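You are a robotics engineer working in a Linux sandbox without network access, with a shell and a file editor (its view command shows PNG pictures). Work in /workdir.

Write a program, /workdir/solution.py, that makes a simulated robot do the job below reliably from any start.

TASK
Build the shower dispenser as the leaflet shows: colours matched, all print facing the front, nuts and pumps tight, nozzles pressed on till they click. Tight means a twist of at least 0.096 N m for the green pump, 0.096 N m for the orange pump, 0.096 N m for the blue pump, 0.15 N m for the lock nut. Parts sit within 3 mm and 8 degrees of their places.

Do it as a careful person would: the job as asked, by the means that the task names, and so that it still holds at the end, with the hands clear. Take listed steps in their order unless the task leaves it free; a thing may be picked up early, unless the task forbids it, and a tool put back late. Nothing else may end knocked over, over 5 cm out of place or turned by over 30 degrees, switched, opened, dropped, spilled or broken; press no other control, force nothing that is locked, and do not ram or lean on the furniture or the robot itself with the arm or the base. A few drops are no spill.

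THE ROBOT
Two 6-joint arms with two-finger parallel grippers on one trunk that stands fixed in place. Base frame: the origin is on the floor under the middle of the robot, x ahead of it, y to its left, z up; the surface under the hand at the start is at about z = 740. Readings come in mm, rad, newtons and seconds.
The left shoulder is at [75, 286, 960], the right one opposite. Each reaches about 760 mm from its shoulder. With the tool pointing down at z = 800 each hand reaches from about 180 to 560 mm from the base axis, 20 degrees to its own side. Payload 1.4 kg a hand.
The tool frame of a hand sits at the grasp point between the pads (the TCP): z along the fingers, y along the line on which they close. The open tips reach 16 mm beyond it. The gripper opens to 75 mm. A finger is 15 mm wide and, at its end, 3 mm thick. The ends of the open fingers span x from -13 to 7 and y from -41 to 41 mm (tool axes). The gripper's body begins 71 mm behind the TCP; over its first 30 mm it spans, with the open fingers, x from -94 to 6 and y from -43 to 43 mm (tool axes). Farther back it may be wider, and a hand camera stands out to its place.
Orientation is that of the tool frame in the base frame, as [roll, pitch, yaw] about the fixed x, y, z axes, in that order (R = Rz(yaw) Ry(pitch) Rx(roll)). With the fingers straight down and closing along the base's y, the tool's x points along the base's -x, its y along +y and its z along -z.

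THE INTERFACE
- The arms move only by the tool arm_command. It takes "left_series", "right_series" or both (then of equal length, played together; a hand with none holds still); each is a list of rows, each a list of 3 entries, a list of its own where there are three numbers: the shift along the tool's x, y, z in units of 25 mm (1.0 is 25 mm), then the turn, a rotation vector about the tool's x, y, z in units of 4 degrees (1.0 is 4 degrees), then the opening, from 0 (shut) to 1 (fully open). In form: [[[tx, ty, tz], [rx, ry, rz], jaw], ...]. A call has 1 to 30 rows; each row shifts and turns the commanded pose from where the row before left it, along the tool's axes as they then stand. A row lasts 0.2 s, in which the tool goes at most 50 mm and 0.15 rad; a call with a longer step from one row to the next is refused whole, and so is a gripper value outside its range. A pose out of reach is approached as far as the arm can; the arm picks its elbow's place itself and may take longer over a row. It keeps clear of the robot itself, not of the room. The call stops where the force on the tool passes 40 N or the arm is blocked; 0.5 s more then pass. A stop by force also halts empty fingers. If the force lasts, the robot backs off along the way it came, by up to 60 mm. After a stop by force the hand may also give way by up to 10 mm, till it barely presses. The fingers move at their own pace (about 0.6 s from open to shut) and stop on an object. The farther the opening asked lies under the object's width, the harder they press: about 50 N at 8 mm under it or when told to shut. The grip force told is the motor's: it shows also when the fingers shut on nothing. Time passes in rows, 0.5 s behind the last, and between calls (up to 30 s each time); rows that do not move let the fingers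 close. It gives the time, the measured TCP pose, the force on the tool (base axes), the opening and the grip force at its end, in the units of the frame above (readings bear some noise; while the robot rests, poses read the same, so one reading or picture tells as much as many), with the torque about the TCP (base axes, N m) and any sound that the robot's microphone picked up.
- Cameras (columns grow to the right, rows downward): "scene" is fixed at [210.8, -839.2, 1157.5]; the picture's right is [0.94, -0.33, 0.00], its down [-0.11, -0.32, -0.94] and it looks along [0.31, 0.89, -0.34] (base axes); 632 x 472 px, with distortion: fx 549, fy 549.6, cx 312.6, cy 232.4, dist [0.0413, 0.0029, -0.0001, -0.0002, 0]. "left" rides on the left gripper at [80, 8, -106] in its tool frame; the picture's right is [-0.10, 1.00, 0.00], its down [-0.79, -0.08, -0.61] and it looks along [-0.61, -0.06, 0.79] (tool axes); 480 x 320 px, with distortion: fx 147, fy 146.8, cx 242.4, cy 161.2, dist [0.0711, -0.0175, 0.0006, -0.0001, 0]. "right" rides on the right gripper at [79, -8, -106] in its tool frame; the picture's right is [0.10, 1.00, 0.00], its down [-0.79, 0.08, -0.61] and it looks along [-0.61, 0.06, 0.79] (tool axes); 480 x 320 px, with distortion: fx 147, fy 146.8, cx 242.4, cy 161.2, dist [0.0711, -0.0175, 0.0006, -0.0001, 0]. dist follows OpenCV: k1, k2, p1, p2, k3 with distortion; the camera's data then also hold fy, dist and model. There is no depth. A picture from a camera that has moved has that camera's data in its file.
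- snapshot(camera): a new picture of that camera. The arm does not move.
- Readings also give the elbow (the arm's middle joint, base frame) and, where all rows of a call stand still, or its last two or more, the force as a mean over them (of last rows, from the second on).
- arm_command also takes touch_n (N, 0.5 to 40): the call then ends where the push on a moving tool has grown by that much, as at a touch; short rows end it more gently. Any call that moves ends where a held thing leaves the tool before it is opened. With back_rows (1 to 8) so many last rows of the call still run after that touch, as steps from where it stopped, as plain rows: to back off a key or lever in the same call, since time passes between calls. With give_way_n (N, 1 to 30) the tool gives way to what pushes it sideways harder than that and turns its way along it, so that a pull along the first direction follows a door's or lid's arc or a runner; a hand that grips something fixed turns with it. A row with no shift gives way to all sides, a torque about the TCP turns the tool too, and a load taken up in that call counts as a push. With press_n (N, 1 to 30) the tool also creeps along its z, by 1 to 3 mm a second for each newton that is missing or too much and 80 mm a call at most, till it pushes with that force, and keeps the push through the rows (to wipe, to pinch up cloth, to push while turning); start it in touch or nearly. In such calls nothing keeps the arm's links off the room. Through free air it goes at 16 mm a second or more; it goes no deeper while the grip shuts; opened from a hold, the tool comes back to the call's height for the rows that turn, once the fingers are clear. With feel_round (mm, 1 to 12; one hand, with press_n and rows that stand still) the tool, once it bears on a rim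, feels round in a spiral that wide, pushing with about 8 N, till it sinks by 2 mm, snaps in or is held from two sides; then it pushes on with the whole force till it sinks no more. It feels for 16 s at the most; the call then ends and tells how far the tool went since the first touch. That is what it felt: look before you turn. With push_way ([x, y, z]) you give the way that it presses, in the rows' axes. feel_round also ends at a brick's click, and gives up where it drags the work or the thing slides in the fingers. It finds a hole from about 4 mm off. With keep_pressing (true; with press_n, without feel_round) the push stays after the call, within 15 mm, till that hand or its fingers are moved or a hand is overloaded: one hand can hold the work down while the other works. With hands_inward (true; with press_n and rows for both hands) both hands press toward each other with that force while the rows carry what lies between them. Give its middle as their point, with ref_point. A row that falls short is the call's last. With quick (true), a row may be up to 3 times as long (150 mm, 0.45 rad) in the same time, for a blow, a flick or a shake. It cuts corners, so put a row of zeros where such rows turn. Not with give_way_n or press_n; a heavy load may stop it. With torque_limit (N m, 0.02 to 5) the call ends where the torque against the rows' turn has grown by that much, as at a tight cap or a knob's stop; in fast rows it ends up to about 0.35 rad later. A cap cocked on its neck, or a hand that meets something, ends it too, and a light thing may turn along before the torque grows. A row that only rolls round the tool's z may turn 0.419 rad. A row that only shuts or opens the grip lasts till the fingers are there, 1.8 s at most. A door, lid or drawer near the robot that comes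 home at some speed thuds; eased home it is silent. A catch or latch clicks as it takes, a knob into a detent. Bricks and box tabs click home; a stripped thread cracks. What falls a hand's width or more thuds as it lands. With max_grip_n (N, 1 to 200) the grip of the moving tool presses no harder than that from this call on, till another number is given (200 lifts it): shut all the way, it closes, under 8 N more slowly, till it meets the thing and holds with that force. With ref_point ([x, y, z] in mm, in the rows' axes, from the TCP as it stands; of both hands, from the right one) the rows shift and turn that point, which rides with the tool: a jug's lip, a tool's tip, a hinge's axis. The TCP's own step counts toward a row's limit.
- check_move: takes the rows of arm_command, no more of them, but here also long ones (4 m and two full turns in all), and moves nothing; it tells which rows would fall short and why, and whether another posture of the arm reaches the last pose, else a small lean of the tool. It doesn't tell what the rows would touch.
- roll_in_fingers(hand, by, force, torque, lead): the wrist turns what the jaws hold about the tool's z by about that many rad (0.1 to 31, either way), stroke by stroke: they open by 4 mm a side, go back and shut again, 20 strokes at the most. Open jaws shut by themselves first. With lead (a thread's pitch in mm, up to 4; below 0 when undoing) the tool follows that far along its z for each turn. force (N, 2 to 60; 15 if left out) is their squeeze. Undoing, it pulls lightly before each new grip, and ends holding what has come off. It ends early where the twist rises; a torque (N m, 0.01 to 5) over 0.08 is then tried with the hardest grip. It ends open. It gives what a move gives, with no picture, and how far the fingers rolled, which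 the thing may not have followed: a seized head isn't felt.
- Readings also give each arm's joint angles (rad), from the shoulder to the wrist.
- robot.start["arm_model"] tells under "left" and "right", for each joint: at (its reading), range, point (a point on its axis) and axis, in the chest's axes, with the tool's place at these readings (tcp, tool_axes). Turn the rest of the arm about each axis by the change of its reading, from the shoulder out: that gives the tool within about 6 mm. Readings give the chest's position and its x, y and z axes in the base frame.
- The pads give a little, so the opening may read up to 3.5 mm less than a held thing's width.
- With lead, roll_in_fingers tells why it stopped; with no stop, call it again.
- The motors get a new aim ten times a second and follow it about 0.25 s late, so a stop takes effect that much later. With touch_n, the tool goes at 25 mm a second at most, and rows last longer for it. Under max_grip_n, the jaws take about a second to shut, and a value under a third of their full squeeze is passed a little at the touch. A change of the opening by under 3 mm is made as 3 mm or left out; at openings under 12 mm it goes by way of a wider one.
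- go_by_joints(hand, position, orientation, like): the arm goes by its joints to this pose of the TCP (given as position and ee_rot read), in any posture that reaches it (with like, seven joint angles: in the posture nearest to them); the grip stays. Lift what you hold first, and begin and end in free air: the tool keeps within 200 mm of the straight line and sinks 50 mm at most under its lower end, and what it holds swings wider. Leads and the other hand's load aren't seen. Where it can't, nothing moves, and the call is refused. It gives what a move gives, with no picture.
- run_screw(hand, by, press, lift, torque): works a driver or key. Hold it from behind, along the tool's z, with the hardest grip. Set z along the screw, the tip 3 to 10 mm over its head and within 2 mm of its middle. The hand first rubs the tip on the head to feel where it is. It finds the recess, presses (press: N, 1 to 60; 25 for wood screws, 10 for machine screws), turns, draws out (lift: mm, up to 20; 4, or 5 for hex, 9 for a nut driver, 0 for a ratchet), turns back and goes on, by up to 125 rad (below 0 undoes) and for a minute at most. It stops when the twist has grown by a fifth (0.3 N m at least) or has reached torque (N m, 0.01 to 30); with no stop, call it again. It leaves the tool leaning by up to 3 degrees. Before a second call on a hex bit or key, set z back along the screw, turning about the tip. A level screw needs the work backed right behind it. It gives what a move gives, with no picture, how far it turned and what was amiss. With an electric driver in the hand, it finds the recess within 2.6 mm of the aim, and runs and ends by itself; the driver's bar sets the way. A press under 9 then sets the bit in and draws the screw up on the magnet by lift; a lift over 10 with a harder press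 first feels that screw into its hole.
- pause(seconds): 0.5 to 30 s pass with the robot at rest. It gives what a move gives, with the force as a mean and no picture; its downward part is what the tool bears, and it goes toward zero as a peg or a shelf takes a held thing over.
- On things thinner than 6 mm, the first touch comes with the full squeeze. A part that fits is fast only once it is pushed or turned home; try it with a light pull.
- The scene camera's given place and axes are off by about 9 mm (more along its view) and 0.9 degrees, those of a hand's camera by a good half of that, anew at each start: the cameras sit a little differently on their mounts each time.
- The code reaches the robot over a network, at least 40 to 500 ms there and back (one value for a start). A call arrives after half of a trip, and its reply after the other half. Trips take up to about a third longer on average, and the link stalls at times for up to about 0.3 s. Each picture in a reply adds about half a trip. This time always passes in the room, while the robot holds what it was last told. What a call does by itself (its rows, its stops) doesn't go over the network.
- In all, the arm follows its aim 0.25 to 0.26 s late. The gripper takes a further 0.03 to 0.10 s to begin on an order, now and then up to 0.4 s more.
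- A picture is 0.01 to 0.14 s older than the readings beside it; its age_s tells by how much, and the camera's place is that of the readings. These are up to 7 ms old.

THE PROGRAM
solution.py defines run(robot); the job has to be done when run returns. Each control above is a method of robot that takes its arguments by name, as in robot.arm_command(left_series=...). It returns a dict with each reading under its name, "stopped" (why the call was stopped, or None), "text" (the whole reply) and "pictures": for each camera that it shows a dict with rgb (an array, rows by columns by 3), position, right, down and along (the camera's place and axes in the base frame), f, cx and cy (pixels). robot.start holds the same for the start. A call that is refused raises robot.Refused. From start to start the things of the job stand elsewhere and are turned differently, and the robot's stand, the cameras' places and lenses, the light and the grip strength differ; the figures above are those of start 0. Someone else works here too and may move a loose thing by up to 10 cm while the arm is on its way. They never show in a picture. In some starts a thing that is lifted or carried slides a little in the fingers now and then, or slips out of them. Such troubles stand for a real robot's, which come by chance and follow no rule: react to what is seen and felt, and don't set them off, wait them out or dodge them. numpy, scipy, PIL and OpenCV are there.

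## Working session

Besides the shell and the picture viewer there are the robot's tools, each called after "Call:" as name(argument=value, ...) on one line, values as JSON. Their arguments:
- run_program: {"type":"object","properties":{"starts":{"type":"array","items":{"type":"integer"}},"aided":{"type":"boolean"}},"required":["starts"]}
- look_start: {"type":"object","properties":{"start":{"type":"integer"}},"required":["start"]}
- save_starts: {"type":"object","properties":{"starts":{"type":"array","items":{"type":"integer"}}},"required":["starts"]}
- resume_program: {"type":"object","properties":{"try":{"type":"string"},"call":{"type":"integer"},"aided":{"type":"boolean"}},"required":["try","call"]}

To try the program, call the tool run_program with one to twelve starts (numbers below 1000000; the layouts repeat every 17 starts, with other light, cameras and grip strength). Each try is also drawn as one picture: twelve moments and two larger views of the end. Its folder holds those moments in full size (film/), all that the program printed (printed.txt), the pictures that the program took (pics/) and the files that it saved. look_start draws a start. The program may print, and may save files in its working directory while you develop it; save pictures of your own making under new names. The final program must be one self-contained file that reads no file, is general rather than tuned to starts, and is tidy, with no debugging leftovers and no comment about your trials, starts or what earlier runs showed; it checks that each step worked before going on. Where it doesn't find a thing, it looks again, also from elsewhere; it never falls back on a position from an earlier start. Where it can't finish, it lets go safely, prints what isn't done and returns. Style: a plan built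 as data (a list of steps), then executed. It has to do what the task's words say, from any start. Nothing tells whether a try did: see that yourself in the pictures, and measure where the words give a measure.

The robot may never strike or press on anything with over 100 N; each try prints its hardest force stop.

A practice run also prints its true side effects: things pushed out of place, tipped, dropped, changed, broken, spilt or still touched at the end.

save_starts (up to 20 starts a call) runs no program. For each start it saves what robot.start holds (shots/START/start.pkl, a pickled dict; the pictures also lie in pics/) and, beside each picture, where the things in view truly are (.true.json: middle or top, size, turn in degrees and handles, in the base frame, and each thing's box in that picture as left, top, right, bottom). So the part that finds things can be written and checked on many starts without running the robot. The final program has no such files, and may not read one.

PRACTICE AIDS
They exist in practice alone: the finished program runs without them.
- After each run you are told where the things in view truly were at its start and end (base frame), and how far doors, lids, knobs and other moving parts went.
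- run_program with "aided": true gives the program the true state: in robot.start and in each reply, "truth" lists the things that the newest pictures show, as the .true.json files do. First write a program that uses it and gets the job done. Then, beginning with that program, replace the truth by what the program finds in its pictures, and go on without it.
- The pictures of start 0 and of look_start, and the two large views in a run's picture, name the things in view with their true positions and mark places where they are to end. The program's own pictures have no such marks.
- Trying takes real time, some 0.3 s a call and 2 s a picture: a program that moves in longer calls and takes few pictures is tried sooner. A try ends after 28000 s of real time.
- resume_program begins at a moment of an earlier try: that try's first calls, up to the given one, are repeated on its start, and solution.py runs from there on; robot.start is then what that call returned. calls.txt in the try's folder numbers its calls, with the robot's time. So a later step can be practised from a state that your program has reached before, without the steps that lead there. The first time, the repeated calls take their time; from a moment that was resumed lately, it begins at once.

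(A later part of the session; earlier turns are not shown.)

```bash
cd /workdir; cat src/l_hands.py src/n_screw.py src/o_job.py
```

```text
# ---------------------------------------------------------------- taking and setting

IN_HAND = np.array([1.5, 0.5, 1.5, 0.012, 0.04, 0.012])
SLIDE = np.array([0.45, 0.03, 0.45, 0.003, 0.012, 0.003])
SEATED = np.array([0.5, 0.5, 0.4, 0.005, 0.005, 0.008])
SEARCH = 1.3 * np.array([[0, 0, 0], [0, 0, 0], [0, 1, 0], [0, -1, 0], [1, 0, 0], [-1, 0, 0]])


class Hands(Finder):
    """Takes things, regrips them by way of the table and sets them into their places."""

    def tool_for(self, thing, pose, rise=0.0):
        """The tool's pose that puts the held thing at this pose, or so much higher."""
        return shifted(pose @ inverse(thing.local), rise * Z)

    def close_on(self, thing, arm, grasp):
        """Grips a thing and says so; does nothing more if a look shows that it lies elsewhere."""
        before, arm.jaw = thing.pose, min((grasp.width + 2 * TAKING_GAP) / 75, 1.0)
        thing.tried.append(thing.pose @ grasp.pose)
        self.travel(arm, arm.joints_for(shifted(thing.pose @ grasp.pose, HOVER * Z)))
        if not self.is_there(arm, thing) or norm(step_between(before, thing.pose) * [1, 1, 1, 50, 50, 50]) > 12:
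            return False
        tool = thing.pose @ grasp.pose
        if norm((tool - arm.pose)[:2, 3]) > 3:
            self.glide(arm, shifted(tool, (HOVER - 10) * Z))
        on_table = apply(tool, self.skin(arm))[:, 2].min() < TABLE + 2.5
        self.settle(arm, shifted(tool, 4 * on_table * Z), speed=50)
        if on_table or norm((tool - arm.pose)[:3, 3]) > 2.5:
            self.ease(arm, shifted(tool, -2.5 * on_table * Z))
        if norm((tool - arm.pose)[:3, 3]) > 6:
            raise Trouble(f"the fingers did not get round the {thing.name}")
        self.grip(arm, 0)
        if not -4.5 < arm.opening - grasp.width < 2.5:
            raise Trouble(f"the fingers did not close on the {thing.name}")
        self.map.put(thing, arm.pose @ self.squeezed(inverse(arm.pose) @ thing.pose, grasp), IN_HAND, arm)
        return True

    def take(self, thing, arm, grasp):
        """Grips and lifts a thing, unless it has been moved."""
        lift = lift_for(self.space(thing), thing.kind, thing.pose)
        if self.close_on(thing, arm, grasp):
            self.glide(arm, shifted(arm.pose, lift * Z))
            self.check_hold(arm, thing)

    @staticmethod
    def squeezed(local, grasp):
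        """A thing's pose in the hand once the pads have centred it and squared it up."""
        step = step_between(inverse(grasp.pose), local) * [1, 0, 1, 0, 1, 0]
        return nudged(inverse(grasp.pose), step)

    def check_hold(self, arm, thing, look=True):
        """Measures how the thing lies in the fingers, where it may have slid or swung."""
        if look:
            self.map.loosen(thing, SLIDE)
            self.look(arm, thing)
        for slide in (8, 25):
            if self.fits[thing]:
                return
            memory = self.map.remember()
            self.map.loosen(thing, slide * SLIDE)
            self.fits[thing] = self.map.take_in(self.picture, thing)[thing]
            if not self.fits[thing]:
                self.map.recall(memory)
        if not self.fits[thing] and arm.opening < EMPTY:
            self.map.lose(thing)
            raise Trouble(f"the {thing.name} is not seen in the fingers")

    def let_go(self, arm, thing, pose, spread, parent=None):
        """Opens the fingers a little and draws them up off the thing, which should then have this pose."""
        self.relax(arm)
        self.map.put(thing, pose, spread, parent)
        self.grip(arm, arm.opening + 1 + 2 * LEAVING_GAP)
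        self.glide(arm, shifted(arm.pose, HOVER * Z), speed=80)

    def carry_over(self, thing, pose, rise):
        """Carries the held thing to this height over a pose."""
        self.travel(thing.parent, thing.parent.joints_for(self.tool_for(thing, pose, rise)))

    def correct(self, thing, pose, rise):
        """The same tool pose after a new look; it may be only a small step from where the tool is."""
        tool = self.tool_for(thing, pose, rise)
        step = step_between(thing.parent.pose, tool)
        if norm(step[3:]) > 0.3:
            raise Trouble(f"the {thing.name} has swung in the fingers")
        return tool

    def set_down(self, thing, pose):
        """Sets the held thing on the table."""
        arm = thing.parent
        self.carry_over(thing, pose, 25)
        self.check_hold(arm, thing)
        self.ease(arm, self.correct(thing, pose, -2.5), speed=35)
        self.let_go(arm, thing, pose, RESTING * [0.4, 0.4, 1, 1, 1, 0.4])
        self.is_there(arm, thing)

    def next_carry(self, thing, goals, costs):
        """The first carry on the thing's way to one of these poses, with as few ways of parking as will do."""
        space, parks = self.space(thing), thing.kind.parks
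        for rests in [[], parks[:1], parks] if tilt_of(thing.pose) < 0.5 else [[], parks]:
            if carry := Carrier(self.arms, space, thing, goals, parking(space, thing.kind, self.area, rests), costs).first_carry():
                return carry
        raise NoGrasp(f"no grasp takes the {thing.name} to its place")

    def fetch(self, thing, goals, costs=0.0, oriented=False):
        """Gets the thing into a hand that can take it to one of the goals; gives that goal's number.

        goals is a function that gives their poses as they are known by then. With oriented, the thing is
        turned over until it is known which way round it is."""
        doubts = 2 * oriented
        for _ in range(16):
            if not thing.known:
                self.search(thing)
            if doubts and not thing.sure and thing.parent is None:
                self.inspect(thing)
            carry = self.next_carry(thing, goals(), costs)
            if thing.parent not in self.arms:
                self.take(thing, carry.arm, carry.grasp)
            elif carry.goal is None:
                self.set_down(thing, carry.pose)
            elif thing.sure or not doubts:
                return carry.goal
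            else:
                doubts -= 1
                self.put_aside(thing)
        raise Trouble(f"the {thing.name} did not come into a fit grasp")

    def put_aside(self, thing, allowed=None):
        """Moves a thing to a free spot of the table; allowed is a function that says which spots may be used."""
        for rests in (thing.kind.parks[:1], thing.kind.parks):
            spots = parking(self.space(thing), thing.kind, self.area, rests, allowed)
            with contextlib.suppress(NoGrasp):
                choice = self.fetch(thing, lambda: spots, norm(spots[:, :3, 3] - thing.middle) / 400)
                return self.set_down(thing, spots[choice])
        raise Trouble(f"there is no spot for the {thing.name}")

    def get_clear(self):
        """Opens an empty hand, and draws the hand up till it and its load are clear of all things."""
        arm = self.busy
        if not self.held(arm) and arm.jaw == 0:
            self.grip(arm, arm.opening + 1 + 2 * LEAVING_GAP)
        poses = shifted(arm.pose, np.outer(np.arange(0, 160, 10), Z))
        poses = poses[:np.argmin(np.r_[leeway(arm.joints_for(poses)) > 0, False])]
        clear = self.space().room(poses, self.skin(arm)) >= 10
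        if not all(thing.known for thing in self.things.values() if thing.kind.grasps):
            clear &= poses[:, 2, 3] > TABLE + 150
        if len(poses) and not clear[0]:
            self.glide(arm, poses[np.argmax(clear) if clear.any() else -1], speed=60)

    def rise_over(self, thing, host, seat):
        """How far the thing is above its seat."""
        return apply(inverse(host.pose), thing.pose[:3, 3])[2] - seat[2, 3]

    def built(self):
        """The stand and the parts on it."""
        stand = self.things["stand"]
        return [thing for thing in self.map.known() if thing.base is stand]

    def look_at_work(self, arm, *wanted):
        """Looks at the stand with its parts, and at other things; says whether the stand is where it was."""
        built = self.built()
        self.map.loosen(built[0], MOVED / 5)
        self.look(arm, *dict.fromkeys([*built, *wanted]))
        return any(self.fits[thing] for thing in built)

    def check_work(self, arm, *wanted):
        """Makes sure that the stand is still there, and finds it anew if not."""
        if not self.look_at_work(arm, *wanted):
            self.search(self.things["stand"], [self.picture])
            raise Trouble("the stand was moved")

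    def line_up(self, thing, host, seat, rise, moves=3):
        """Brings the held thing to this height over its seat, by looks at it and at the stand."""
        arm = thing.parent
        for attempt in range(moves + 1):
            self.map.loosen(thing, SLIDE)
            self.look_at_work(arm, thing)
            self.check_hold(arm, thing, look=False)
            tool = self.correct(thing, host.pose @ seat, rise)
            miss = step_between(thing.pose, tool @ thing.local) * [1, 1, 0.2, 30, 30, 30]
            if attempt == moves or max(norm(miss[:3]), norm(miss[3:])) < 0.9 + 0.3 * attempt:
                return
            self.settle(arm, tool)

    def approach(self, thing, host, seat, rise):
        """Carries the held thing to this height over a seat, and makes sure that the stand is still there."""
        arm = thing.parent
        self.carry_over(thing, host.pose @ seat, rise)
        self.map.loosen(thing, SLIDE)
        self.check_work(arm, thing)
        self.check_hold(arm, thing, look=False)

    def insert(self, thing, host, seat, depth):
        """Lowers the held thing past a rim at this height over its seat, feeling round where it catches."""
        arm, inside = thing.parent, max(depth - 8, -3)
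        passed = depth - min(3.5, depth / 2)
        self.settle(arm, self.tool_for(thing, host.pose @ seat, depth + 6), speed=70)
        for aside in SEARCH:
            self.line_up(thing, host, frame(aside) @ seat, depth + 6)
            tool = self.tool_for(thing, host.pose @ frame(aside) @ seat, inside)
            self.ease(arm, tool, speed=25)
            for sideways in (1.0, 2.0):
                if self.rise_over(thing, host, seat) > passed:
                    self.scrub(arm, tool, sideways, 0.5)
            if self.rise_over(thing, host, seat) <= passed:
                return
            self.glide(arm, shifted(tool, (depth + 8 - inside) * Z))
        raise Trouble(f"the {thing.name} did not go in")

    def push_home(self, thing, host, seat):
        """Takes an inserted thing down to its seat."""
        arm = thing.parent
        tool = self.tool_for(thing, host.pose @ seat, -3)
        self.ease(arm, tool)
        for sideways, down in ((1.5, 3), (3, 6), (3, 10)):
            if self.rise_over(thing, host, seat) > 1.6:
                self.scrub(arm, tool, sideways, down)
        if self.rise_over(thing, host, seat) > 3:
            self.glide(arm, shifted(tool, 35 * Z))
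            raise Trouble(f"the {thing.name} did not go all the way down")


# ---------------------------------------------------------------- screwing and pressing

Thread = namedtuple("Thread", "width height newtons twist turns")
Winding = namedtuple("Winding", "arm pitch heading arc")
STROKE_GAP, STROKE_PACE = 3.0, 22.0     # mm on each side, and degrees for each row
IDLE_TWIST = 0.08                       # N m that the wrist's own friction may show


def grasps_round(axis, width, headings, pitch):
    return axis @ np.array([grasp.pose for grasp in pinches((0, 0, 0), width, headings, [pitch])])


class Fastener(Slider):
    """Turns nuts and pumps tight, stroke by stroke, and presses nozzles on."""

    def winding(self, axis, width):
        """The arm, lean and first heading that allow the longest clockwise stroke about an axis."""
        space, headings, choices = self.space(), np.arange(0, -360, -7.5), []
        for arm, pitch in itertools.product(self.arms, (0, 10, 20, 30, 40)):
            tools = grasps_round(axis, width, headings, pitch)
            q = arm.joints_for(tools)
            free = (leeway(q) > 0.07) & (leeway(arm.joints_for(shifted(tools, HOVER * Z))) > 0.03)
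            free[free] = space.arm_room(arm, q[free], hand_skin(arm.side, round(width + 2 * STROKE_GAP))) >= 1
            runs = np.array([np.argmin(np.r_[np.roll(free, -k), False]) for k in range(len(free))])
            choices.append(Winding(arm, pitch, headings[runs.argmax()], 7.5 * (runs.max() - 1)))
        best = max(choices, key=lambda choice: choice.arc - 1.5 * choice.pitch + 25 * (choice.arm is self.busy))
        if best.arc < 45:
            raise Trouble("no hand can turn there")
        return best

    def stroke(self, axis, thread, winding, back, arc):
        """Opens, turns back by so much, grips and turns on; the fingers slip before the thread takes harm.

        Gives the twist in N m at the stroke's end."""
        arm, pitch, heading, _ = winding
        returning = np.linspace(back, 0, 2 + int(back / STROKE_PACE))
        turning = np.r_[np.linspace(0, arc - 10, 2 + int(arc / STROKE_PACE)), arc - 3, arc]
        aims, jaws = [arm.aim], []
        for turns, down, jaw in ((returning, 0, (thread.width + 2 * STROKE_GAP) / 75), (turning, 2, 0.0)):
            path = arm.joints_for(grasps_round(axis, thread.width, heading - turns, pitch))
            lead = self.lead(arm, path[1:], push(-down * Z)) + FRICTION * np.tanh(np.diff(path, axis=0) / 0.0005)
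            aims += [aims[-1], *(path[1:] + lead)]
            jaws += [jaw] * len(path)
        arm.jaw = 0.0
        self.send(arm, aims[1:], jaws, quick=True, max_grip_n=thread.newtons)
        if abs(arm.opening - thread.width) > 3:
            raise Trouble("the fingers lost the thing that they were to turn")
        return (STIFFNESS[5] * (arm.q - arm.aim)[5] + arm.wrench[5]) / 2 - IDLE_TWIST

    def screw_down(self, thing, host, seat, thread):
        """Turns a part that sits on its thread until the twist shows twice that it is tight."""
        axis = seat @ frame(thread.height * Z)
        winding = self.winding(host.pose @ axis, thread.width)
        arm = winding.arm
        first = grasps_round(axis, thread.width, [winding.heading], winding.pitch)[0]
        arm.jaw = (thread.width + 2 * TAKING_GAP) / 75
        self.travel(arm, arm.joints_for(shifted(host.pose @ first, HOVER * Z)))
        self.check_work(arm)
        self.glide(arm, shifted(host.pose @ first, (HOVER - 10) * Z))
        self.ease(arm, host.pose @ first, speed=50)
        arc, turned, firm = 0, 0, 0
        while firm < 2 and turned < 360 * (thread.turns + 2.5):
            back, arc = arc, 45 if firm else winding.arc
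            firm = firm + 1 if self.stroke(host.pose @ axis, thread, winding, back, arc) > thread.twist else 0
            turned += arc
        self.let_go(arm, thing, host.pose @ seat, SEATED, host)
        if firm < 2:
            raise Trouble(f"the {thing.name} did not come tight")

    def press_on(self, thing):
        """Presses the held part down, harder and harder, until it clicks."""
        arm, self.clicked = thing.parent, False
        path, force = np.tile(arm.q, (4, 1)), 0
        for newtons in (16, 24, 31, 38, 45):
            self.follow(arm, path, self.lead(arm, path, np.outer(np.linspace(force, newtons, 5)[1:], push(-Z))))
            force = newtons
            if self.clicked:
                return
        self.relax(arm)
        self.glide(arm, shifted(arm.pose, 25 * Z))
        raise Trouble(f"the {thing.name} did not click")


# ---------------------------------------------------------------- the job

# A part goes to one of its seats in its host's frame. On the way down it passes rims at these heights over
# the seat, and stops at its entry, from where it is screwed or pressed home.
Step = namedtuple("Step", "action part host seats rims entry thread peek", defaults=(None, None, (), 0.0, None, 0.0))
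NUT_THREAD = Thread(width=21.4, height=4.0, newtons=200, twist=0.15, turns=6.2)
PUMP_THREAD = Thread(width=31.8, height=101.0, newtons=21, twist=0.096, turns=2.0)
TRIES = 4


def seats_at(x, y, z, yaws=(0,)):
    return frame((x, y, z)) @ spun(Z, yaws)


PLAN = [
    [Step("slide_stand", "stand")],
    [Step("set_in", f"{colour} flask", "stand", seats_at(x, ROW, FLOOR), (POCKET_TOP - FLOOR,))
     for colour, x in POCKETS.items()],
    [Step("set_in", f"{colour} nameplate", "stand", seats_at(x, SLOT_ROW, FLOOR), (SLOT_TOP - FLOOR,))
     for colour, x in POCKETS.items()],
    [Step("set_in", "bar", "stand", seats_at(0, ROW, POST_TOP, (0, 180)), (22.0,), peek=55.0)],
    [Step("screw_on", f"{which} nut", "stand", seats_at(x, ROW, POST_TOP + 6, ALL_ROUND), (11.8,), 7.5, NUT_THREAD)
     for which, x in zip(("first", "second"), POSTS)],
    [Step("screw_on", f"{colour} pump", f"{colour} flask", seats_at(0, 0, 18.6, ALL_ROUND), (111.4, 13.4), 6.2, PUMP_THREAD)
     for colour in COLOURS],
    [Step("click_on", f"{colour} nozzle", f"{colour} pump", seats_at(0, 0, 124), (10.0,), 5.8) for colour in COLOURS],
]


class Builder(Fastener):
    """Carries out the plan, and tidies up after a step that went wrong."""

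    def bring(self, step):
        """Fetches the step's part and lowers it past its rims; gives the part, its host and its seat."""
        thing, host = self.things[step.part], self.things[step.host]
        entries = shifted(step.seats, step.entry * Z)
        choice = self.fetch(thing, lambda: host.pose @ entries, oriented=True)
        entry, rims = entries[choice], np.array(step.rims) - step.entry
        self.approach(thing, host, frame(-step.peek * Y) @ entry, rims[0] + 16)
        for rim in rims:
            self.insert(thing, host, entry, rim)
        return thing, host, step.seats[choice]

    def leave_seated(self, thing, host, seat, spread=SEATED):
        arm = thing.parent
        self.let_go(arm, thing, host.pose @ seat, spread, host)
        self.check_seated(arm, thing, seat)

    def check_seated(self, arm, thing, seat):
        """Looks whether a part sits in its place."""
        self.map.loosen(thing, SEATED * [1, 1, 3, 1, 1, 1])
        self.look_at_work(arm, thing)
        miss = step_between(seat, thing.local)
        if not self.fits[thing] or norm(miss[:3]) > 2.8 or norm(miss[3:]) > 6 * DEG:
            raise Trouble(f"the {thing.name} is not seen in its place")

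    def set_in(self, step):
        thing, host, seat = self.bring(step)
        self.push_home(thing, host, seat)
        self.leave_seated(thing, host, seat)

    def screw_on(self, step):
        thing, host = self.things[step.part], self.things[step.host]
        if thing.parent is not host:
            self.bring(step)
            self.let_go(thing.parent, thing, host.pose @ shifted(step.seats[0], step.entry * Z), SEATED, host)
        self.screw_down(thing, host, step.seats[0], step.thread)
        self.check_seated(self.busy, thing, step.seats[0])

    def click_on(self, step):
        thing, host, seat = self.bring(step)
        self.press_on(thing)
        self.leave_seated(thing, host, seat, SEATED * [1, 1, 1, 1, 1, 5])

    def clear_hands(self, but=None):
        for arm in self.arms:
            load = self.held(arm)
            if load and load.name != but:
                self.put_aside(load)

    def carry_out(self, plan):
        """Does the stages in their order, and the steps of a stage in any; gives the steps not done."""
        left = [step for stage in plan for step in stage]
        for stage in plan:
            queue = [(step, 1) for step in stage]
            while queue:
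                step, attempt = queue.pop(0)
                try:
                    self.get_clear()
                    self.clear_hands(but=step.part)
                    getattr(self, step.action)(step)
                    left = [other for other in left if other is not step]
                except Trouble as trouble:
                    print(f"{step.part}, attempt {attempt}: {trouble}")
                    if attempt == TRIES:
                        return left
                    queue.insert(0 if attempt % 2 else len(queue), (step, attempt + 1))
        return left

    def withdraw(self):
        self.get_clear()
        self.clear_hands()
        self.travel(self.busy, self.busy.resting)


def run(robot):
    builder = Builder(robot)
    builder.survey()
    left = builder.carry_out(PLAN)
    builder.withdraw()
    print("Not done: " + ", ".join(step.part for step in left) if left else "The dispenser is built.")
```

```bash
cd /workdir; cat src/f_picture.py src/g_map.py
```

```text
# ---------------------------------------------------------------- pictures

HUES = {"table": (0.14, -0.33), "grey": (0.05, -0.13), "wood": (0.31, -0.56),
        "green": (-0.42, -0.54), "orange": (0.56, -0.92), "blue": (-0.33, 0.27)}
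COARSE = 3


def hue_of(rgb):
    logs = np.log(cv2.GaussianBlur(rgb.astype(np.float32), (0, 0), 0.6) + 2)
    return logs[..., ::2] - logs[..., 1:2]


def table_tint(rgb):
    """The gains that give the table its usual hue in this camera."""
    hues, mode = hue_of(rgb).reshape(-1, 2), np.array(HUES["table"])
    for radius in (0.2, 0.12, 0.08, 0.05, 0.05):
        mode = np.median(hues[norm(hues - mode) < radius], 0)
    return np.exp(np.insert(HUES["table"] - mode, 1, 0)).astype(np.float32)


def contrast(first, second):
    """Colour weights that rise from one paint to the other, or zeros where the sign is open."""
    if "black" in (first, second):
        return np.full(3, ((first == "black") - (second == "black")) / 3)
    if first == second or not {first, second} & set(COLOURS):
        return np.zeros(3)
    return unit(unit(SHADES[PAINTS.index(second)]) - unit(SHADES[PAINTS.index(first)]))


CONTRASTS = np.array([[contrast(first, second) for second in PAINTS] for first in PAINTS])


def sample(image, pixels, mode=cv2.INTER_LINEAR, **options):
    count, width = pixels.size // 2, 1024
    flat = np.zeros((count + width - count % width, 2), np.float32)
    flat[:count] = pixels.reshape(-1, 2)
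    values = cv2.remap(image, flat.reshape(-1, width, 2), None, mode, **options)
    return values.reshape(-1, *image.shape[2:])[:count].reshape(pixels.shape[:-1] + image.shape[2:])


class Picture:
    """One picture of a hand's camera, with its lens and the arm's posture at that moment."""

    def __init__(self, data, arm):
        self.arm, self.hand = arm, hand_shape(arm.side, arm.opening)
        self.q = joints_for(arm.root, camera_pose(data) @ inverse(arm.mount))
        self.raw = np.asarray(data["rgb"], np.uint8)
        self.size = np.array(self.raw.shape[1::-1])
        self.focal = np.array([data["f"], data.get("fy", data["f"])])
        self.centre = np.array([data["cx"], data["cy"]])
        self.dist = np.asarray(data.get("dist", np.zeros(5)), float)
        self.likeness = self.sort_paints(self.raw * arm.tint)
        self.place()

    def place(self):
        self.pose, self.tool = self.arm.camera_at(self.q), self.arm.tool_at(self.q)

    def sort_paints(self, rgb):
        """For each paint, how much each pixel looks like it, from -100 to 100."""
        hues = hue_of(rgb)
        gaps = {name: norm(hues - np.float32(hue)) for name, hue in HUES.items()}
        lead = {name: (np.min([gaps[other] for other in gaps if other != name], 0) - gaps[name]) / 0.08
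                for name in gaps}
        lead["orange"] = np.minimum(-0.58 - hues[..., 1], hues[..., 0] - 0.25) / 0.08
        lead["blue"] = (hues[..., 1] - hues[..., 0] + 0.03) / 0.1
        level = np.median(rgb[..., 1][lead["table"] > 0.5]) if (lead["table"] > 0.5).any() else 170
        light = rgb.max(-1) / level
        for colour in (*COLOURS, "wood"):
            lead[colour] = np.minimum(lead[colour], (light - 0.1) / 0.08)
        lead["black"] = (0.42 - light) / 0.15
        lead["grey"] = np.maximum(lead["grey"], (0.15 - light) / 0.08)
        self.gain = self.arm.tint * np.float32(170 / level)
        return {name: (100 * np.clip(value, -1, 1)).astype(np.int8) for name, value in lead.items()}

    def distort(self, flat):
        k1, k2, p1, p2, k3 = self.dist
        x, y = flat[..., 0], flat[..., 1]
        r2 = x * x + y * y
        held = np.minimum(r2, 4.0)
        radial = 1 + held * (k1 + held * (k2 + held * k3))
        return np.stack([x * radial + 2 * p1 * x * y + p2 * (r2 + 2 * x * x),
                         y * radial + p1 * (r2 + 2 * y * y) + 2 * p2 * x * y], -1)

    def pixels(self, points):
        local = (points - self.pose[:3, 3]) @ self.pose[:3, :3]
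        flat = local[..., :2] / np.maximum(local[..., 2:], 1.0)
        flat /= np.maximum(norm(flat)[..., None] / 6, 1)
        return self.distort(flat) * self.focal + self.centre

    def rays(self, pixels):
        flat = seen = (pixels - self.centre) / self.focal
        for _ in range(6):
            flat = flat + seen - self.distort(flat)
        return unit(np.concatenate([flat, np.ones_like(flat[..., :1])], -1)) @ self.pose[:3, :3].T

    def shows(self, pixels, margin=4):
        return ((pixels >= margin) & (pixels <= self.size - 1 - margin)).all(-1)

    def cast(self, pixels, things):
        """What the hand and these things put at these pixels: distance, paint, and whether it is the hand."""
        rays = self.rays(pixels).reshape(-1, 3)
        depth, paint, hand = np.full(len(rays), 5000.0), np.zeros(len(rays), int), np.zeros(len(rays), bool)
        for shape, pose in [(thing.kind, thing.pose) for thing in things] + [(self.hand, self.tool)]:
            far, painted = shape.cast(apply(inverse(pose), self.pose[:3, 3]), rays @ pose[:3, :3])
            nearer = far < depth
            depth[nearer], paint[nearer], hand[nearer] = far[nearer], painted[nearer], shape is self.hand
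        return [value.reshape(pixels.shape[:-1]) for value in (depth, paint, hand)]

    def edge_offsets(self, pixels, normals, contrasts, ridges, reach):
        """Along each normal: where the picture has a line of the kind expected, and how clear it is."""
        steps = np.arange(-np.ceil(3 * reach) - 2.5, np.ceil(3 * reach) + 2.6, 0.5)
        line, along = pixels[:, None] + normals[:, None] * steps[:, None], normals[:, None, ::-1] * [1, -1]
        rgb = self.raw * self.gain
        profile = sum(sample(rgb, line + k * along, borderMode=cv2.BORDER_REPLICATE) for k in (-1, 0, 1)) / 3
        rise = profile[:, 5:-3] - profile[:, 3:-5]
        answer = np.where(contrasts.any(1)[:, None], (rise * contrasts[:, None]).sum(-1), 0.4 * norm(rise))
        answer[ridges] = 0.5 * (profile[:, 4:-4] - (profile[:, 8:] + profile[:, :-8]) / 2)[ridges].mean(-1)
        before, here, after, steps = answer[:, :-2], answer[:, 1:-1], answer[:, 2:], steps[5:-5]
        merit = ((here >= before) & (here > after)) * np.maximum(here, 0) * np.exp(-(steps / reach) ** 2 / 2)
        best = np.arange(len(pixels)), merit.argmax(1)
        bend = np.minimum(before[best] - 2 * here[best] + after[best], -1e-6)
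        offsets = steps[best[1]] + np.clip(0.25 * (before[best] - after[best]) / bend, -0.25, 0.25)
        return offsets, (merit[best] > 0) * here[best] ** 2 / (here[best] ** 2 + 12)


class Backdrop:
    """A picture together with what the hand and the known things hide or explain in it."""

    def __init__(self, picture, things):
        self.picture = picture
        cells = grid(*[np.arange(COARSE // 2, size + COARSE, COARSE) for size in picture.size[::-1]])[:, ::-1]
        depth, paint, _ = picture.cast(cells.reshape(-1, len(np.unique(cells[:, 0])), 2), things)
        self.depth, self.paint = cv2.erode(depth.astype(np.float32), np.ones((3, 3))), paint
        self.maps = {}

    def enlarged(self, coarse):
        width, height = self.picture.size
        return coarse.repeat(COARSE, 0).repeat(COARSE, 1)[:height, :width]

    def open_map(self, paint):
        """A paint's likeness, with zeros where a known thing has that paint."""
        if paint not in self.maps:
            alike = [PAINTS.index(name) for name in (("steel", "white", "black") if paint == "grey" else [paint])]
            taken = cv2.dilate(np.isin(self.paint, alike).astype(np.uint8), np.ones((3, 3)))
            likeness = self.picture.likeness[paint]
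            if paint == "orange":
                wooden = self.enlarged(self.paint == PAINTS.index("wood"))
                likeness = np.where(wooden, np.minimum(likeness, -self.picture.likeness["wood"]), likeness)
            self.maps[paint] = (likeness * self.enlarged(taken == 0)).astype(np.int16)
        return self.maps[paint]

    def paint_at(self, paint, points, distance):
        """From -1 to 1, how much these points look like a paint; zero where that is hidden or explained."""
        pixels = self.picture.pixels(points)
        free = sample(self.depth, pixels / COARSE - 0.33, mode=cv2.INTER_NEAREST) > distance - 12
        return sample(self.open_map(paint), pixels) * free / 100

    def evidence(self, kind, poses):
        """For each pose: how well the marks' outlines agree with the picture, and how much of them is in view."""
        total, eyes = np.zeros((2, len(poses))), apply(inverse(poses), self.picture.pose[:3, 3])
        for mark in kind.marks:
            facing = mark.faces @ eyes.T > (mark.faces * mark.points).sum(-1)[..., None]
            point, pose = np.nonzero(facing[0] != facing[1])
            placed = np.einsum("nij,...nj->...ni", poses[pose, :3, :3], mark.probes[:, :, point], optimize=True)
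            distance = norm(eyes[pose] - mark.points[point])
            inside, outside = self.paint_at(mark.paint, (placed + poses[pose, :3, 3]).astype(np.float32), distance)
            seen = (inside != 0) & (outside != 0)
            weights = mark.lengths[point] * np.minimum(1, 250 / distance) * mark.share
            weights /= np.bincount(pose, mark.lengths[point], len(poses))[pose]
            for row, values in zip(total, (seen * (inside - outside) / 2, seen)):
                row += np.bincount(pose, weights * values.mean(0), len(poses))
        return total


# ---------------------------------------------------------------- the map

RESTING = np.array([8, 8, 0.2, 0.002, 0.002, 0.15])
LOOSE = np.array([8, 8, 6, 0.2, 0.2, 0.2])
MODEL_ERROR = np.diag(np.array([0.2, 0.2, 0.2, 0.002, 0.002, 0.002]) ** 2)
HALO = 0.3      # pixels by which all outlines of a thing may seem too wide or too narrow
Edges = namedtuple("Edges", "points ways weights contrasts ridges outward")


def copied(values):
    return {name: value.copy() if isinstance(value, np.ndarray) else value for name, value in values.items()}


class Map:
    """Where the things are and how the arms truly lie, estimated together in one Kalman filter."""

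    def __init__(self, start):
        self.arms = [Arm(name, start, k * ARM_SPREAD.size) for k, name in enumerate(("left", "right"))]
        self.things = make_things(2 * ARM_SPREAD.size)
        self.spread = np.diag(np.r_[np.tile(ARM_SPREAD.ravel(), 2), np.ones(6 * len(self.things))] ** 2)
        self.random = np.random.default_rng(0)

    def known(self, *without):
        return [thing for thing in self.things.values() if thing.known and thing.base.known and thing not in without]

    def put(self, thing, pose, spread, parent=None):
        """Takes the thing to be at this pose, to within this spread in its parent's axes."""
        thing.parent, thing.known = parent, True
        thing.local = pose if parent is None else inverse(parent.pose) @ pose
        self.spread[thing.slot, :] = self.spread[:, thing.slot] = 0
        self.loosen(thing, spread)

    def lose(self, thing):
        """Keeps a thing's last pose only as a hint for the search."""
        thing.local, thing.parent, thing.known = thing.pose, None, False
        thing.votes = np.zeros_like(thing.votes)

    def remember(self):
        nodes = [self, *self.arms, *self.things.values()]
        return [(node, copied(vars(node))) for node in nodes]

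    @staticmethod
    def recall(memory):
        for node, values in memory:
            vars(node).update(copied(values))

    def in_sight(self, eye, points):
        """Which of the points no known thing hides from the eye."""
        rays, depth = unit(points - eye), np.inf
        for thing in self.known():
            depth = np.minimum(depth, thing.kind.cast(apply(inverse(thing.pose), eye), rays @ thing.pose[:3, :3])[0])
        return depth > norm(points - eye) - 2

    def loosen(self, thing, spread):
        self.spread[thing.slot, thing.slot] += np.square(spread)

    def effects(self, node):
        """How each unknown shifts and turns a thing or a tool, about the room's origin."""
        matrix = np.zeros((6, len(self.spread)))
        if isinstance(node, Arm):
            matrix[:, node.slot] = node.effects(node.tool_at, node.q)
        elif node is not None:
            axes = np.eye(3) if node.parent is None else node.parent.pose[:3, :3]
            matrix = self.effects(node.parent)
            matrix[:, node.slot] = lever(-node.pose[:3, 3]) @ np.kron(np.eye(2), axes)
        return matrix

    def absorb(self, change):
        for arm in self.arms:
            arm.errors = arm.errors + change[arm.slot].reshape(ARM_SPREAD.shape)
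        for thing in self.known():
            thing.local = nudged(thing.local, change[thing.slot])

    def enter(self, picture):
        """Forgets what held only for the posture of this arm's last picture."""
        arm = picture.arm
        keep, slot = np.exp(-norm(picture.q - arm.last_look) / 0.7), arm.slot.reshape(-1, 6)[WOBBLE]
        arm.last_look = picture.q
        arm.errors[WOBBLE] *= keep
        self.spread[slot, :] *= keep
        self.spread[:, slot] *= keep
        self.spread[slot, slot] += (1 - keep ** 2) * ARM_SPREAD[WOBBLE] ** 2
        picture.place()

    # ------------------------------------------------------------ searching by paint

    def scores(self, thing, backdrops, poses):
        """How well the paints in the pictures agree with the thing at each pose, at most 1."""
        parts = [part for part in self.things.values()
                 if part is thing or (part.base is thing and not thing.known and part.kind.radius > 60)]
        agreement, seen = np.sum([backdrop.evidence(part.kind, poses @ inverse(thing.pose) @ part.pose)
                                  for part in parts for backdrop in backdrops], 0)
        scores = agreement / (seen + 0.2 * np.sqrt(len(backdrops)))
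        return scores - (thing.kind.faces_us & (poses[:, 0, 1] < 0.5))

    def best_pose(self, thing, backdrops, poses, jitter, scales=(0.5, 0.3, 0.17, 0.1)):
        """The pose that agrees best with the pictures, starting from these; and its score."""
        middle = frame(thing.kind.middle)
        for scale in (*scales, 0):
            scores = self.scores(thing, backdrops, poses)
            order = np.argsort(-scores)[:12]
            best = poses[order[0]], scores[order[0]]
            steps = scale * self.random.standard_normal((25, len(order), 6)) @ jitter
            steps[0] = 0
            poses = (nudged(poses[order] @ middle, steps) @ inverse(middle)).reshape(-1, 4, 4)
        return best

    def search_resting(self, thing, backdrops, rest_, radius):
        """Looks for the thing in one of its ways of resting, within this radius of its last place."""
        mark, spots = thing.kind.marks[0], [np.zeros((0, 3))]
        centre = apply(rest_, mark.centre)
        for backdrop in backdrops:
            rays = backdrop.picture.rays(np.argwhere(backdrop.open_map(mark.paint)[::2, ::2] > 50)[:, ::-1] * 2.0)
            eye, rays = backdrop.picture.pose[:3, 3], rays[rays[:, 2] < -0.1]
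            points = eye + rays * (centre[2] - eye[2]) / rays[:, 2:]
            on_table = (np.abs(points[:, :2] - [550, 0]) < [400, 680]).all(1)
            spots.append(points[on_table & (norm((points - thing.middle)[:, :2]) < radius + thing.kind.radius)])
        cells, votes = np.unique((np.vstack(spots) / 8).round() * 8 * [1, 1, 0], axis=0, return_counts=True)
        if not len(cells):
            return None, 0
        count = int(np.clip(12 * len(cells), 400, 2500))
        chosen = cells[self.random.choice(len(cells), count, p=np.sqrt(votes) / np.sqrt(votes).sum())]
        poses = frame(chosen, about(Z, self.random.uniform(0, 2 * np.pi, count))) @ frame(-centre * [1, 1, 0]) @ rest_
        jitter = np.diag([8 + thing.kind.radius / 5, 8 + thing.kind.radius / 5, 0, 0, 0, 0.6])
        pose, _ = self.best_pose(thing, backdrops, poses, jitter)
        turned = nudged(pose @ frame(mark.centre), np.outer(np.arange(0, 360, 3) * DEG, np.eye(6)[5]))
        return self.best_pose(thing, backdrops, turned @ frame(-mark.centre), jitter / 4)

    def search_anyhow(self, thing, backdrops, radius):
        """Looks for the thing in any pose, where several pictures show its paint with nothing to explain it."""
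        mark, span = thing.kind.marks[0], np.arange(-radius, radius, 5)
        points = np.float32(grid(thing.middle[0] + span, thing.middle[1] + span, TABLE + np.arange(3, 190, 5)))
        votes = sum(backdrop.paint_at(mark.paint, points, norm(points - backdrop.picture.pose[:3, 3]) + 6)
                    for backdrop in backdrops)
        points = points[votes > max(1.3, 0.7 * votes.max())]
        if not len(points):
            return None, 0
        spots = points[self.random.choice(len(points), 100)]
        spots[::2] = [points[norm(points - spot) < norm(np.ptp(mark.points, axis=0))].mean(0) for spot in spots[::2]]
        turns = Rotation.random(3000, random_state=self.random).as_matrix()
        poses = frame(spots.repeat(30, 0), turns) @ frame(-mark.centre)
        jitter = np.diag([8, 8, 8, 0.6, 0.6, 0.6])
        pose, _ = self.best_pose(thing, backdrops, poses, jitter, (0.7, 0.5, 0.4, 0.3, 0.2))
        turned = frame(apply(pose, mark.centre), turns) @ frame(-mark.centre)
        return self.best_pose(thing, backdrops, np.concatenate([[pose], turned]), jitter, (0.4, 0.3, 0.2, 0.12, 0.07))

    # ------------------------------------------------------------ measuring by edges

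    def edge_points(self, picture, thing):
        """Points along those lines of the thing that show in the picture."""
        pose, eye = thing.pose, picture.pose[:3, 3]
        start, end, styles = thing.kind.lines(apply(inverse(pose), eye))
        lengths = np.minimum(norm(picture.pixels(apply(pose, start)) - picture.pixels(apply(pose, end))), 300) / 2.5
        counts = np.maximum(lengths.round(), 1).astype(int)
        points, line = subdivide(start, end, counts)
        ways, styles, weights = unit(end - start)[line], styles[line], np.minimum(lengths / counts, 1)[line]
        pixels, normals, _ = self.edge_geometry(picture, pose, points, ways)
        probes = pixels + normals * np.array([0, -0.7, 0.7, -2.5, 2.5])[:, None, None]
        depth, paint, hand = picture.cast(np.clip(probes, -50, picture.size + 50), self.known())
        keep = picture.shows(pixels) & (depth[0] > norm(apply(pose, points) - eye) - 0.8)
        keep &= (hand[1:3] == hand[3:]).all(0)
        keep &= (paint[1] != paint[2]) | (styles != Shape.EDGE) | (paint[1] == PAINTS.index("steel"))
        outward = np.sign(depth[2] - depth[1]) * (np.abs(depth[2] - depth[1]) > 8) * (styles == Shape.EDGE)
        values = points, ways, weights, CONTRASTS[paint[1], paint[2]], styles == Shape.RIDGE, outward
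        return Edges(*[value[keep] for value in values])

    @staticmethod
    def edge_geometry(picture, pose, points, ways):
        """Pixels and normals of edge points, and how a step of the thing moves them along the normals."""
        placed = apply(pose, points)
        pixels = picture.pixels(placed)
        slopes = (picture.pixels(placed + 0.01 * np.eye(3)[:, None]) - pixels) / 0.01
        normals = unit(np.einsum("kna,nk->na", slopes, ways @ pose[:3, :3].T))[:, ::-1] * [1, -1]
        pull = np.einsum("kna,na->nk", slopes, normals)
        return pixels, normals, np.c_[pull, np.cross(placed - pose[:3, 3], pull)]

    def fit(self, picture, thing, prior):
        """Moves the thing onto its edges in the picture; gives the fit's quality and its normal equations."""
        expected = thing.pose
        to_local = np.eye(4) if thing.parent is None else inverse(thing.parent.pose)
        edges = self.edge_points(picture, thing)
        if edges.weights.sum() < 6:
            return None
        slopes = self.edge_geometry(picture, expected, edges.points, edges.ways)[2]
        doubt = np.sqrt(((slopes @ prior) * slopes).sum(1).mean())
        if doubt > 2:
            at_middle = lever(thing.middle - expected[:3, 3])
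            jitter = 1.3 * np.linalg.cholesky(at_middle @ prior @ at_middle.T + 1e-9 * np.eye(6)).T
            steps = self.random.standard_normal((int(min(40 * doubt ** 2, 1200)), 6)) @ jitter
            poses = nudged(expected @ frame(thing.kind.middle), steps) @ frame(-thing.kind.middle)
            backdrop = Backdrop(picture, self.known(thing))
            thing.local = to_local @ self.best_pose(thing, [backdrop], poses, jitter)[0]
        prior = np.pad(prior, (0, 1)) + np.diag([0] * 6 + [HALO ** 2])
        for k, reach in enumerate([3, 3, 2, 2, 1.3, 1.3, 0.9, 0.9][0 if doubt > 2 else 3 if doubt > 0.9 else 5:]):
            if doubt > 0.9 and k % 2 == (doubt <= 2):
                edges = self.edge_points(picture, thing)
                if edges.weights.sum() < 6:
                    return None
            pixels, normals, slopes = self.edge_geometry(picture, thing.pose, edges.points, edges.ways)
            offsets, clarity = picture.edge_offsets(pixels, normals, edges.contrasts, edges.ridges, reach)
            slopes, step = np.c_[slopes, edges.outward], np.r_[step_between(expected, thing.pose), 0]
            offsets += slopes @ step
            trust = clarity * edges.weights / np.sqrt(1 + edges.weights.sum() / 60) / (0.55 * reach) ** 2
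            for _ in range(4):
                weighted = slopes.T * trust / (1 + ((offsets - slopes @ step) / (0.8 * reach)) ** 2) ** 2
                information, pull = weighted @ slopes, weighted @ offsets
                step = np.linalg.solve(np.eye(7) + prior @ information, prior @ pull)
            thing.local = to_local @ nudged(expected, step[:6])
        quality = (clarity * edges.weights) @ (np.abs(offsets - slopes @ step) < 0.8) / edges.weights.sum()
        shared = information[:6, 6] / (information[6, 6] + HALO ** -2)
        return quality, information[:6, :6] - np.outer(shared, information[6, :6]), pull[:6] - shared * pull[6]

    def measure(self, picture, thing, least=0.42):
        """Corrects the map by the thing's edges. Gives the fit's quality, or None if too little is in view."""
        if not len(thing.kind.edges) or not picture.shows(picture.pixels(thing.middle), -100):
            return None
        link = self.effects(thing)
        link[:, picture.arm.slot] -= picture.arm.effects(picture.arm.camera_at, picture.q)
        link = lever(thing.pose[:3, 3]) @ link
        prior, before = link @ self.spread @ link.T, thing.local
        result = self.fit(picture, thing, prior + MODEL_ERROR)
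        thing.local = before
        if result is None:
            return None
        quality, information, pull = result
        damping = np.linalg.inv(np.eye(6) + information @ (prior + MODEL_ERROR))
        surprise = (damping @ pull) @ (prior + MODEL_ERROR) @ (damping @ pull)
        if quality >= least and surprise < 40:
            gain = self.spread @ link.T @ damping
            self.spread -= gain @ information @ link @ self.spread
            self.spread = (self.spread + self.spread.T) / 2
            self.absorb(gain @ pull)
            picture.place()
            return quality
        return 0.0

    def take_in(self, picture, *wanted):
        """Measures the known things in a picture, these first; gives the quality of each one's fit."""
        self.enter(picture)
        others = sorted(self.known(*wanted), key=lambda thing: -len(thing.kind.marks) * thing.kind.radius)
        fits = {thing: self.measure(picture, thing, thing.kind.least if thing in wanted else 0.6) for thing in [*wanted, *others]}
        for thing in fits:
            if fits[thing] and thing.base is thing:
                self.read_sign(picture, thing)
        return fits

    def read_sign(self, picture, thing):
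        """Lets a picture vote on which way round a thing is, and turns the thing's frame to the best twin."""
        sign, eye = thing.kind.sign, picture.pose[:3, 3]
        if sign is None or norm(eye - thing.middle) > sign.reach:
            return
        for twin, pose in enumerate(thing.pose @ sign.twins):
            to_eye, colours = apply(inverse(pose), eye) - sign.inner.mean(0), []
            facing = unit(to_eye) @ sign.normal
            for probes, share in ((sign.inner, 0.5), (sign.outer, 0.25)) if facing > 0.35 else ():
                points = apply(pose, probes)
                pixels = picture.pixels(points)
                seen = picture.shows(pixels)
                seen[seen] = picture.cast(pixels[seen], self.known())[0] > norm(eye - points[seen]) - 2
                if seen.mean() >= share:
                    colours.append(sample(picture.raw, pixels[seen]).mean(0) * picture.gain / SHADES[1])
            if len(colours) == 2:
                weight = min(1, 0.6 * facing * sign.reach / norm(to_eye)) ** 2
                thing.votes[twin] = np.clip(thing.votes[twin] + weight * sign.test(*colours), -2, 2)
        thing.turn_to(thing.votes.argmax() if thing.votes.max() > thing.votes[0] + 0.25 else 0)

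    # ------------------------------------------------------------ finding

    def guesses(self, thing, backdrops, radius, usual, likely):
        """Poses that the paints suggest, each with its score, its spread and how far-fetched it is."""
        found = [(pose, self.scores(thing, backdrops, pose[None])[0] + 0.15, LOOSE / 5, 0) for pose in likely]
        for k, rest_ in enumerate(thing.kind.rests[:1 if usual else None]):
            guess = self.search_resting(thing, backdrops, rest_, radius)
            found.append((*guess, RESTING if len(backdrops) > 1 else RESTING * [3, 3, 1, 1, 1, 1], 0.03 * (k > 0)))
            if not usual and len(backdrops) > 1:
                found.append((*guess, LOOSE, 0.1))
        if not usual and len(backdrops) > 1 and radius < 300:
            found.append((*self.search_anyhow(thing, backdrops, radius), LOOSE, 0.1))
        return found

    def bears_out(self, thing, pictures):
        """Measures a thing in all pictures; gives the fits' mean quality, or zero if too many fail."""
        fits = []
        for picture in sorted(pictures, key=lambda picture: norm(picture.pose[:3, 3] - thing.middle)):
            self.enter(picture)
            fits.append(self.measure(picture, thing, thing.kind.least + 0.1))
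        fits = np.array([fit for fit in fits if fit is not None] or [not len(thing.kind.edges)])
        return fits.mean() * (np.mean(fits > 0) >= 0.4)

    def find(self, thing, pictures, least=0.3, radius=np.inf, usual=False, likely=()):
        """Searches the pictures for a thing and checks it by its edges; says whether it is known now.

        With usual, only its usual way of resting is tried; likely poses are tried as well."""
        self.lose(thing)
        for picture in pictures:
            picture.place()
        backdrops, hint = [Backdrop(picture, self.known()) for picture in pictures], thing.pose
        guesses, trials = self.guesses(thing, backdrops, radius, usual, likely), [(0, self.remember())]
        least = max(least, max(guess[1] for guess in guesses) - 0.2)
        for pose, score, spread, doubt in guesses:
            if score >= least:
                self.put(thing, pose, spread)
                if quality := self.bears_out(thing, pictures):
                    trials.append((quality + score - doubt, self.remember()))
                self.recall(trials[0][1])
        self.recall(max(trials, key=lambda trial: trial[0])[1])
        if thing.known:
            thing.turn_like(hint)
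            for picture in pictures:
                picture.place()
                self.read_sign(picture, thing)
        return thing.known
```

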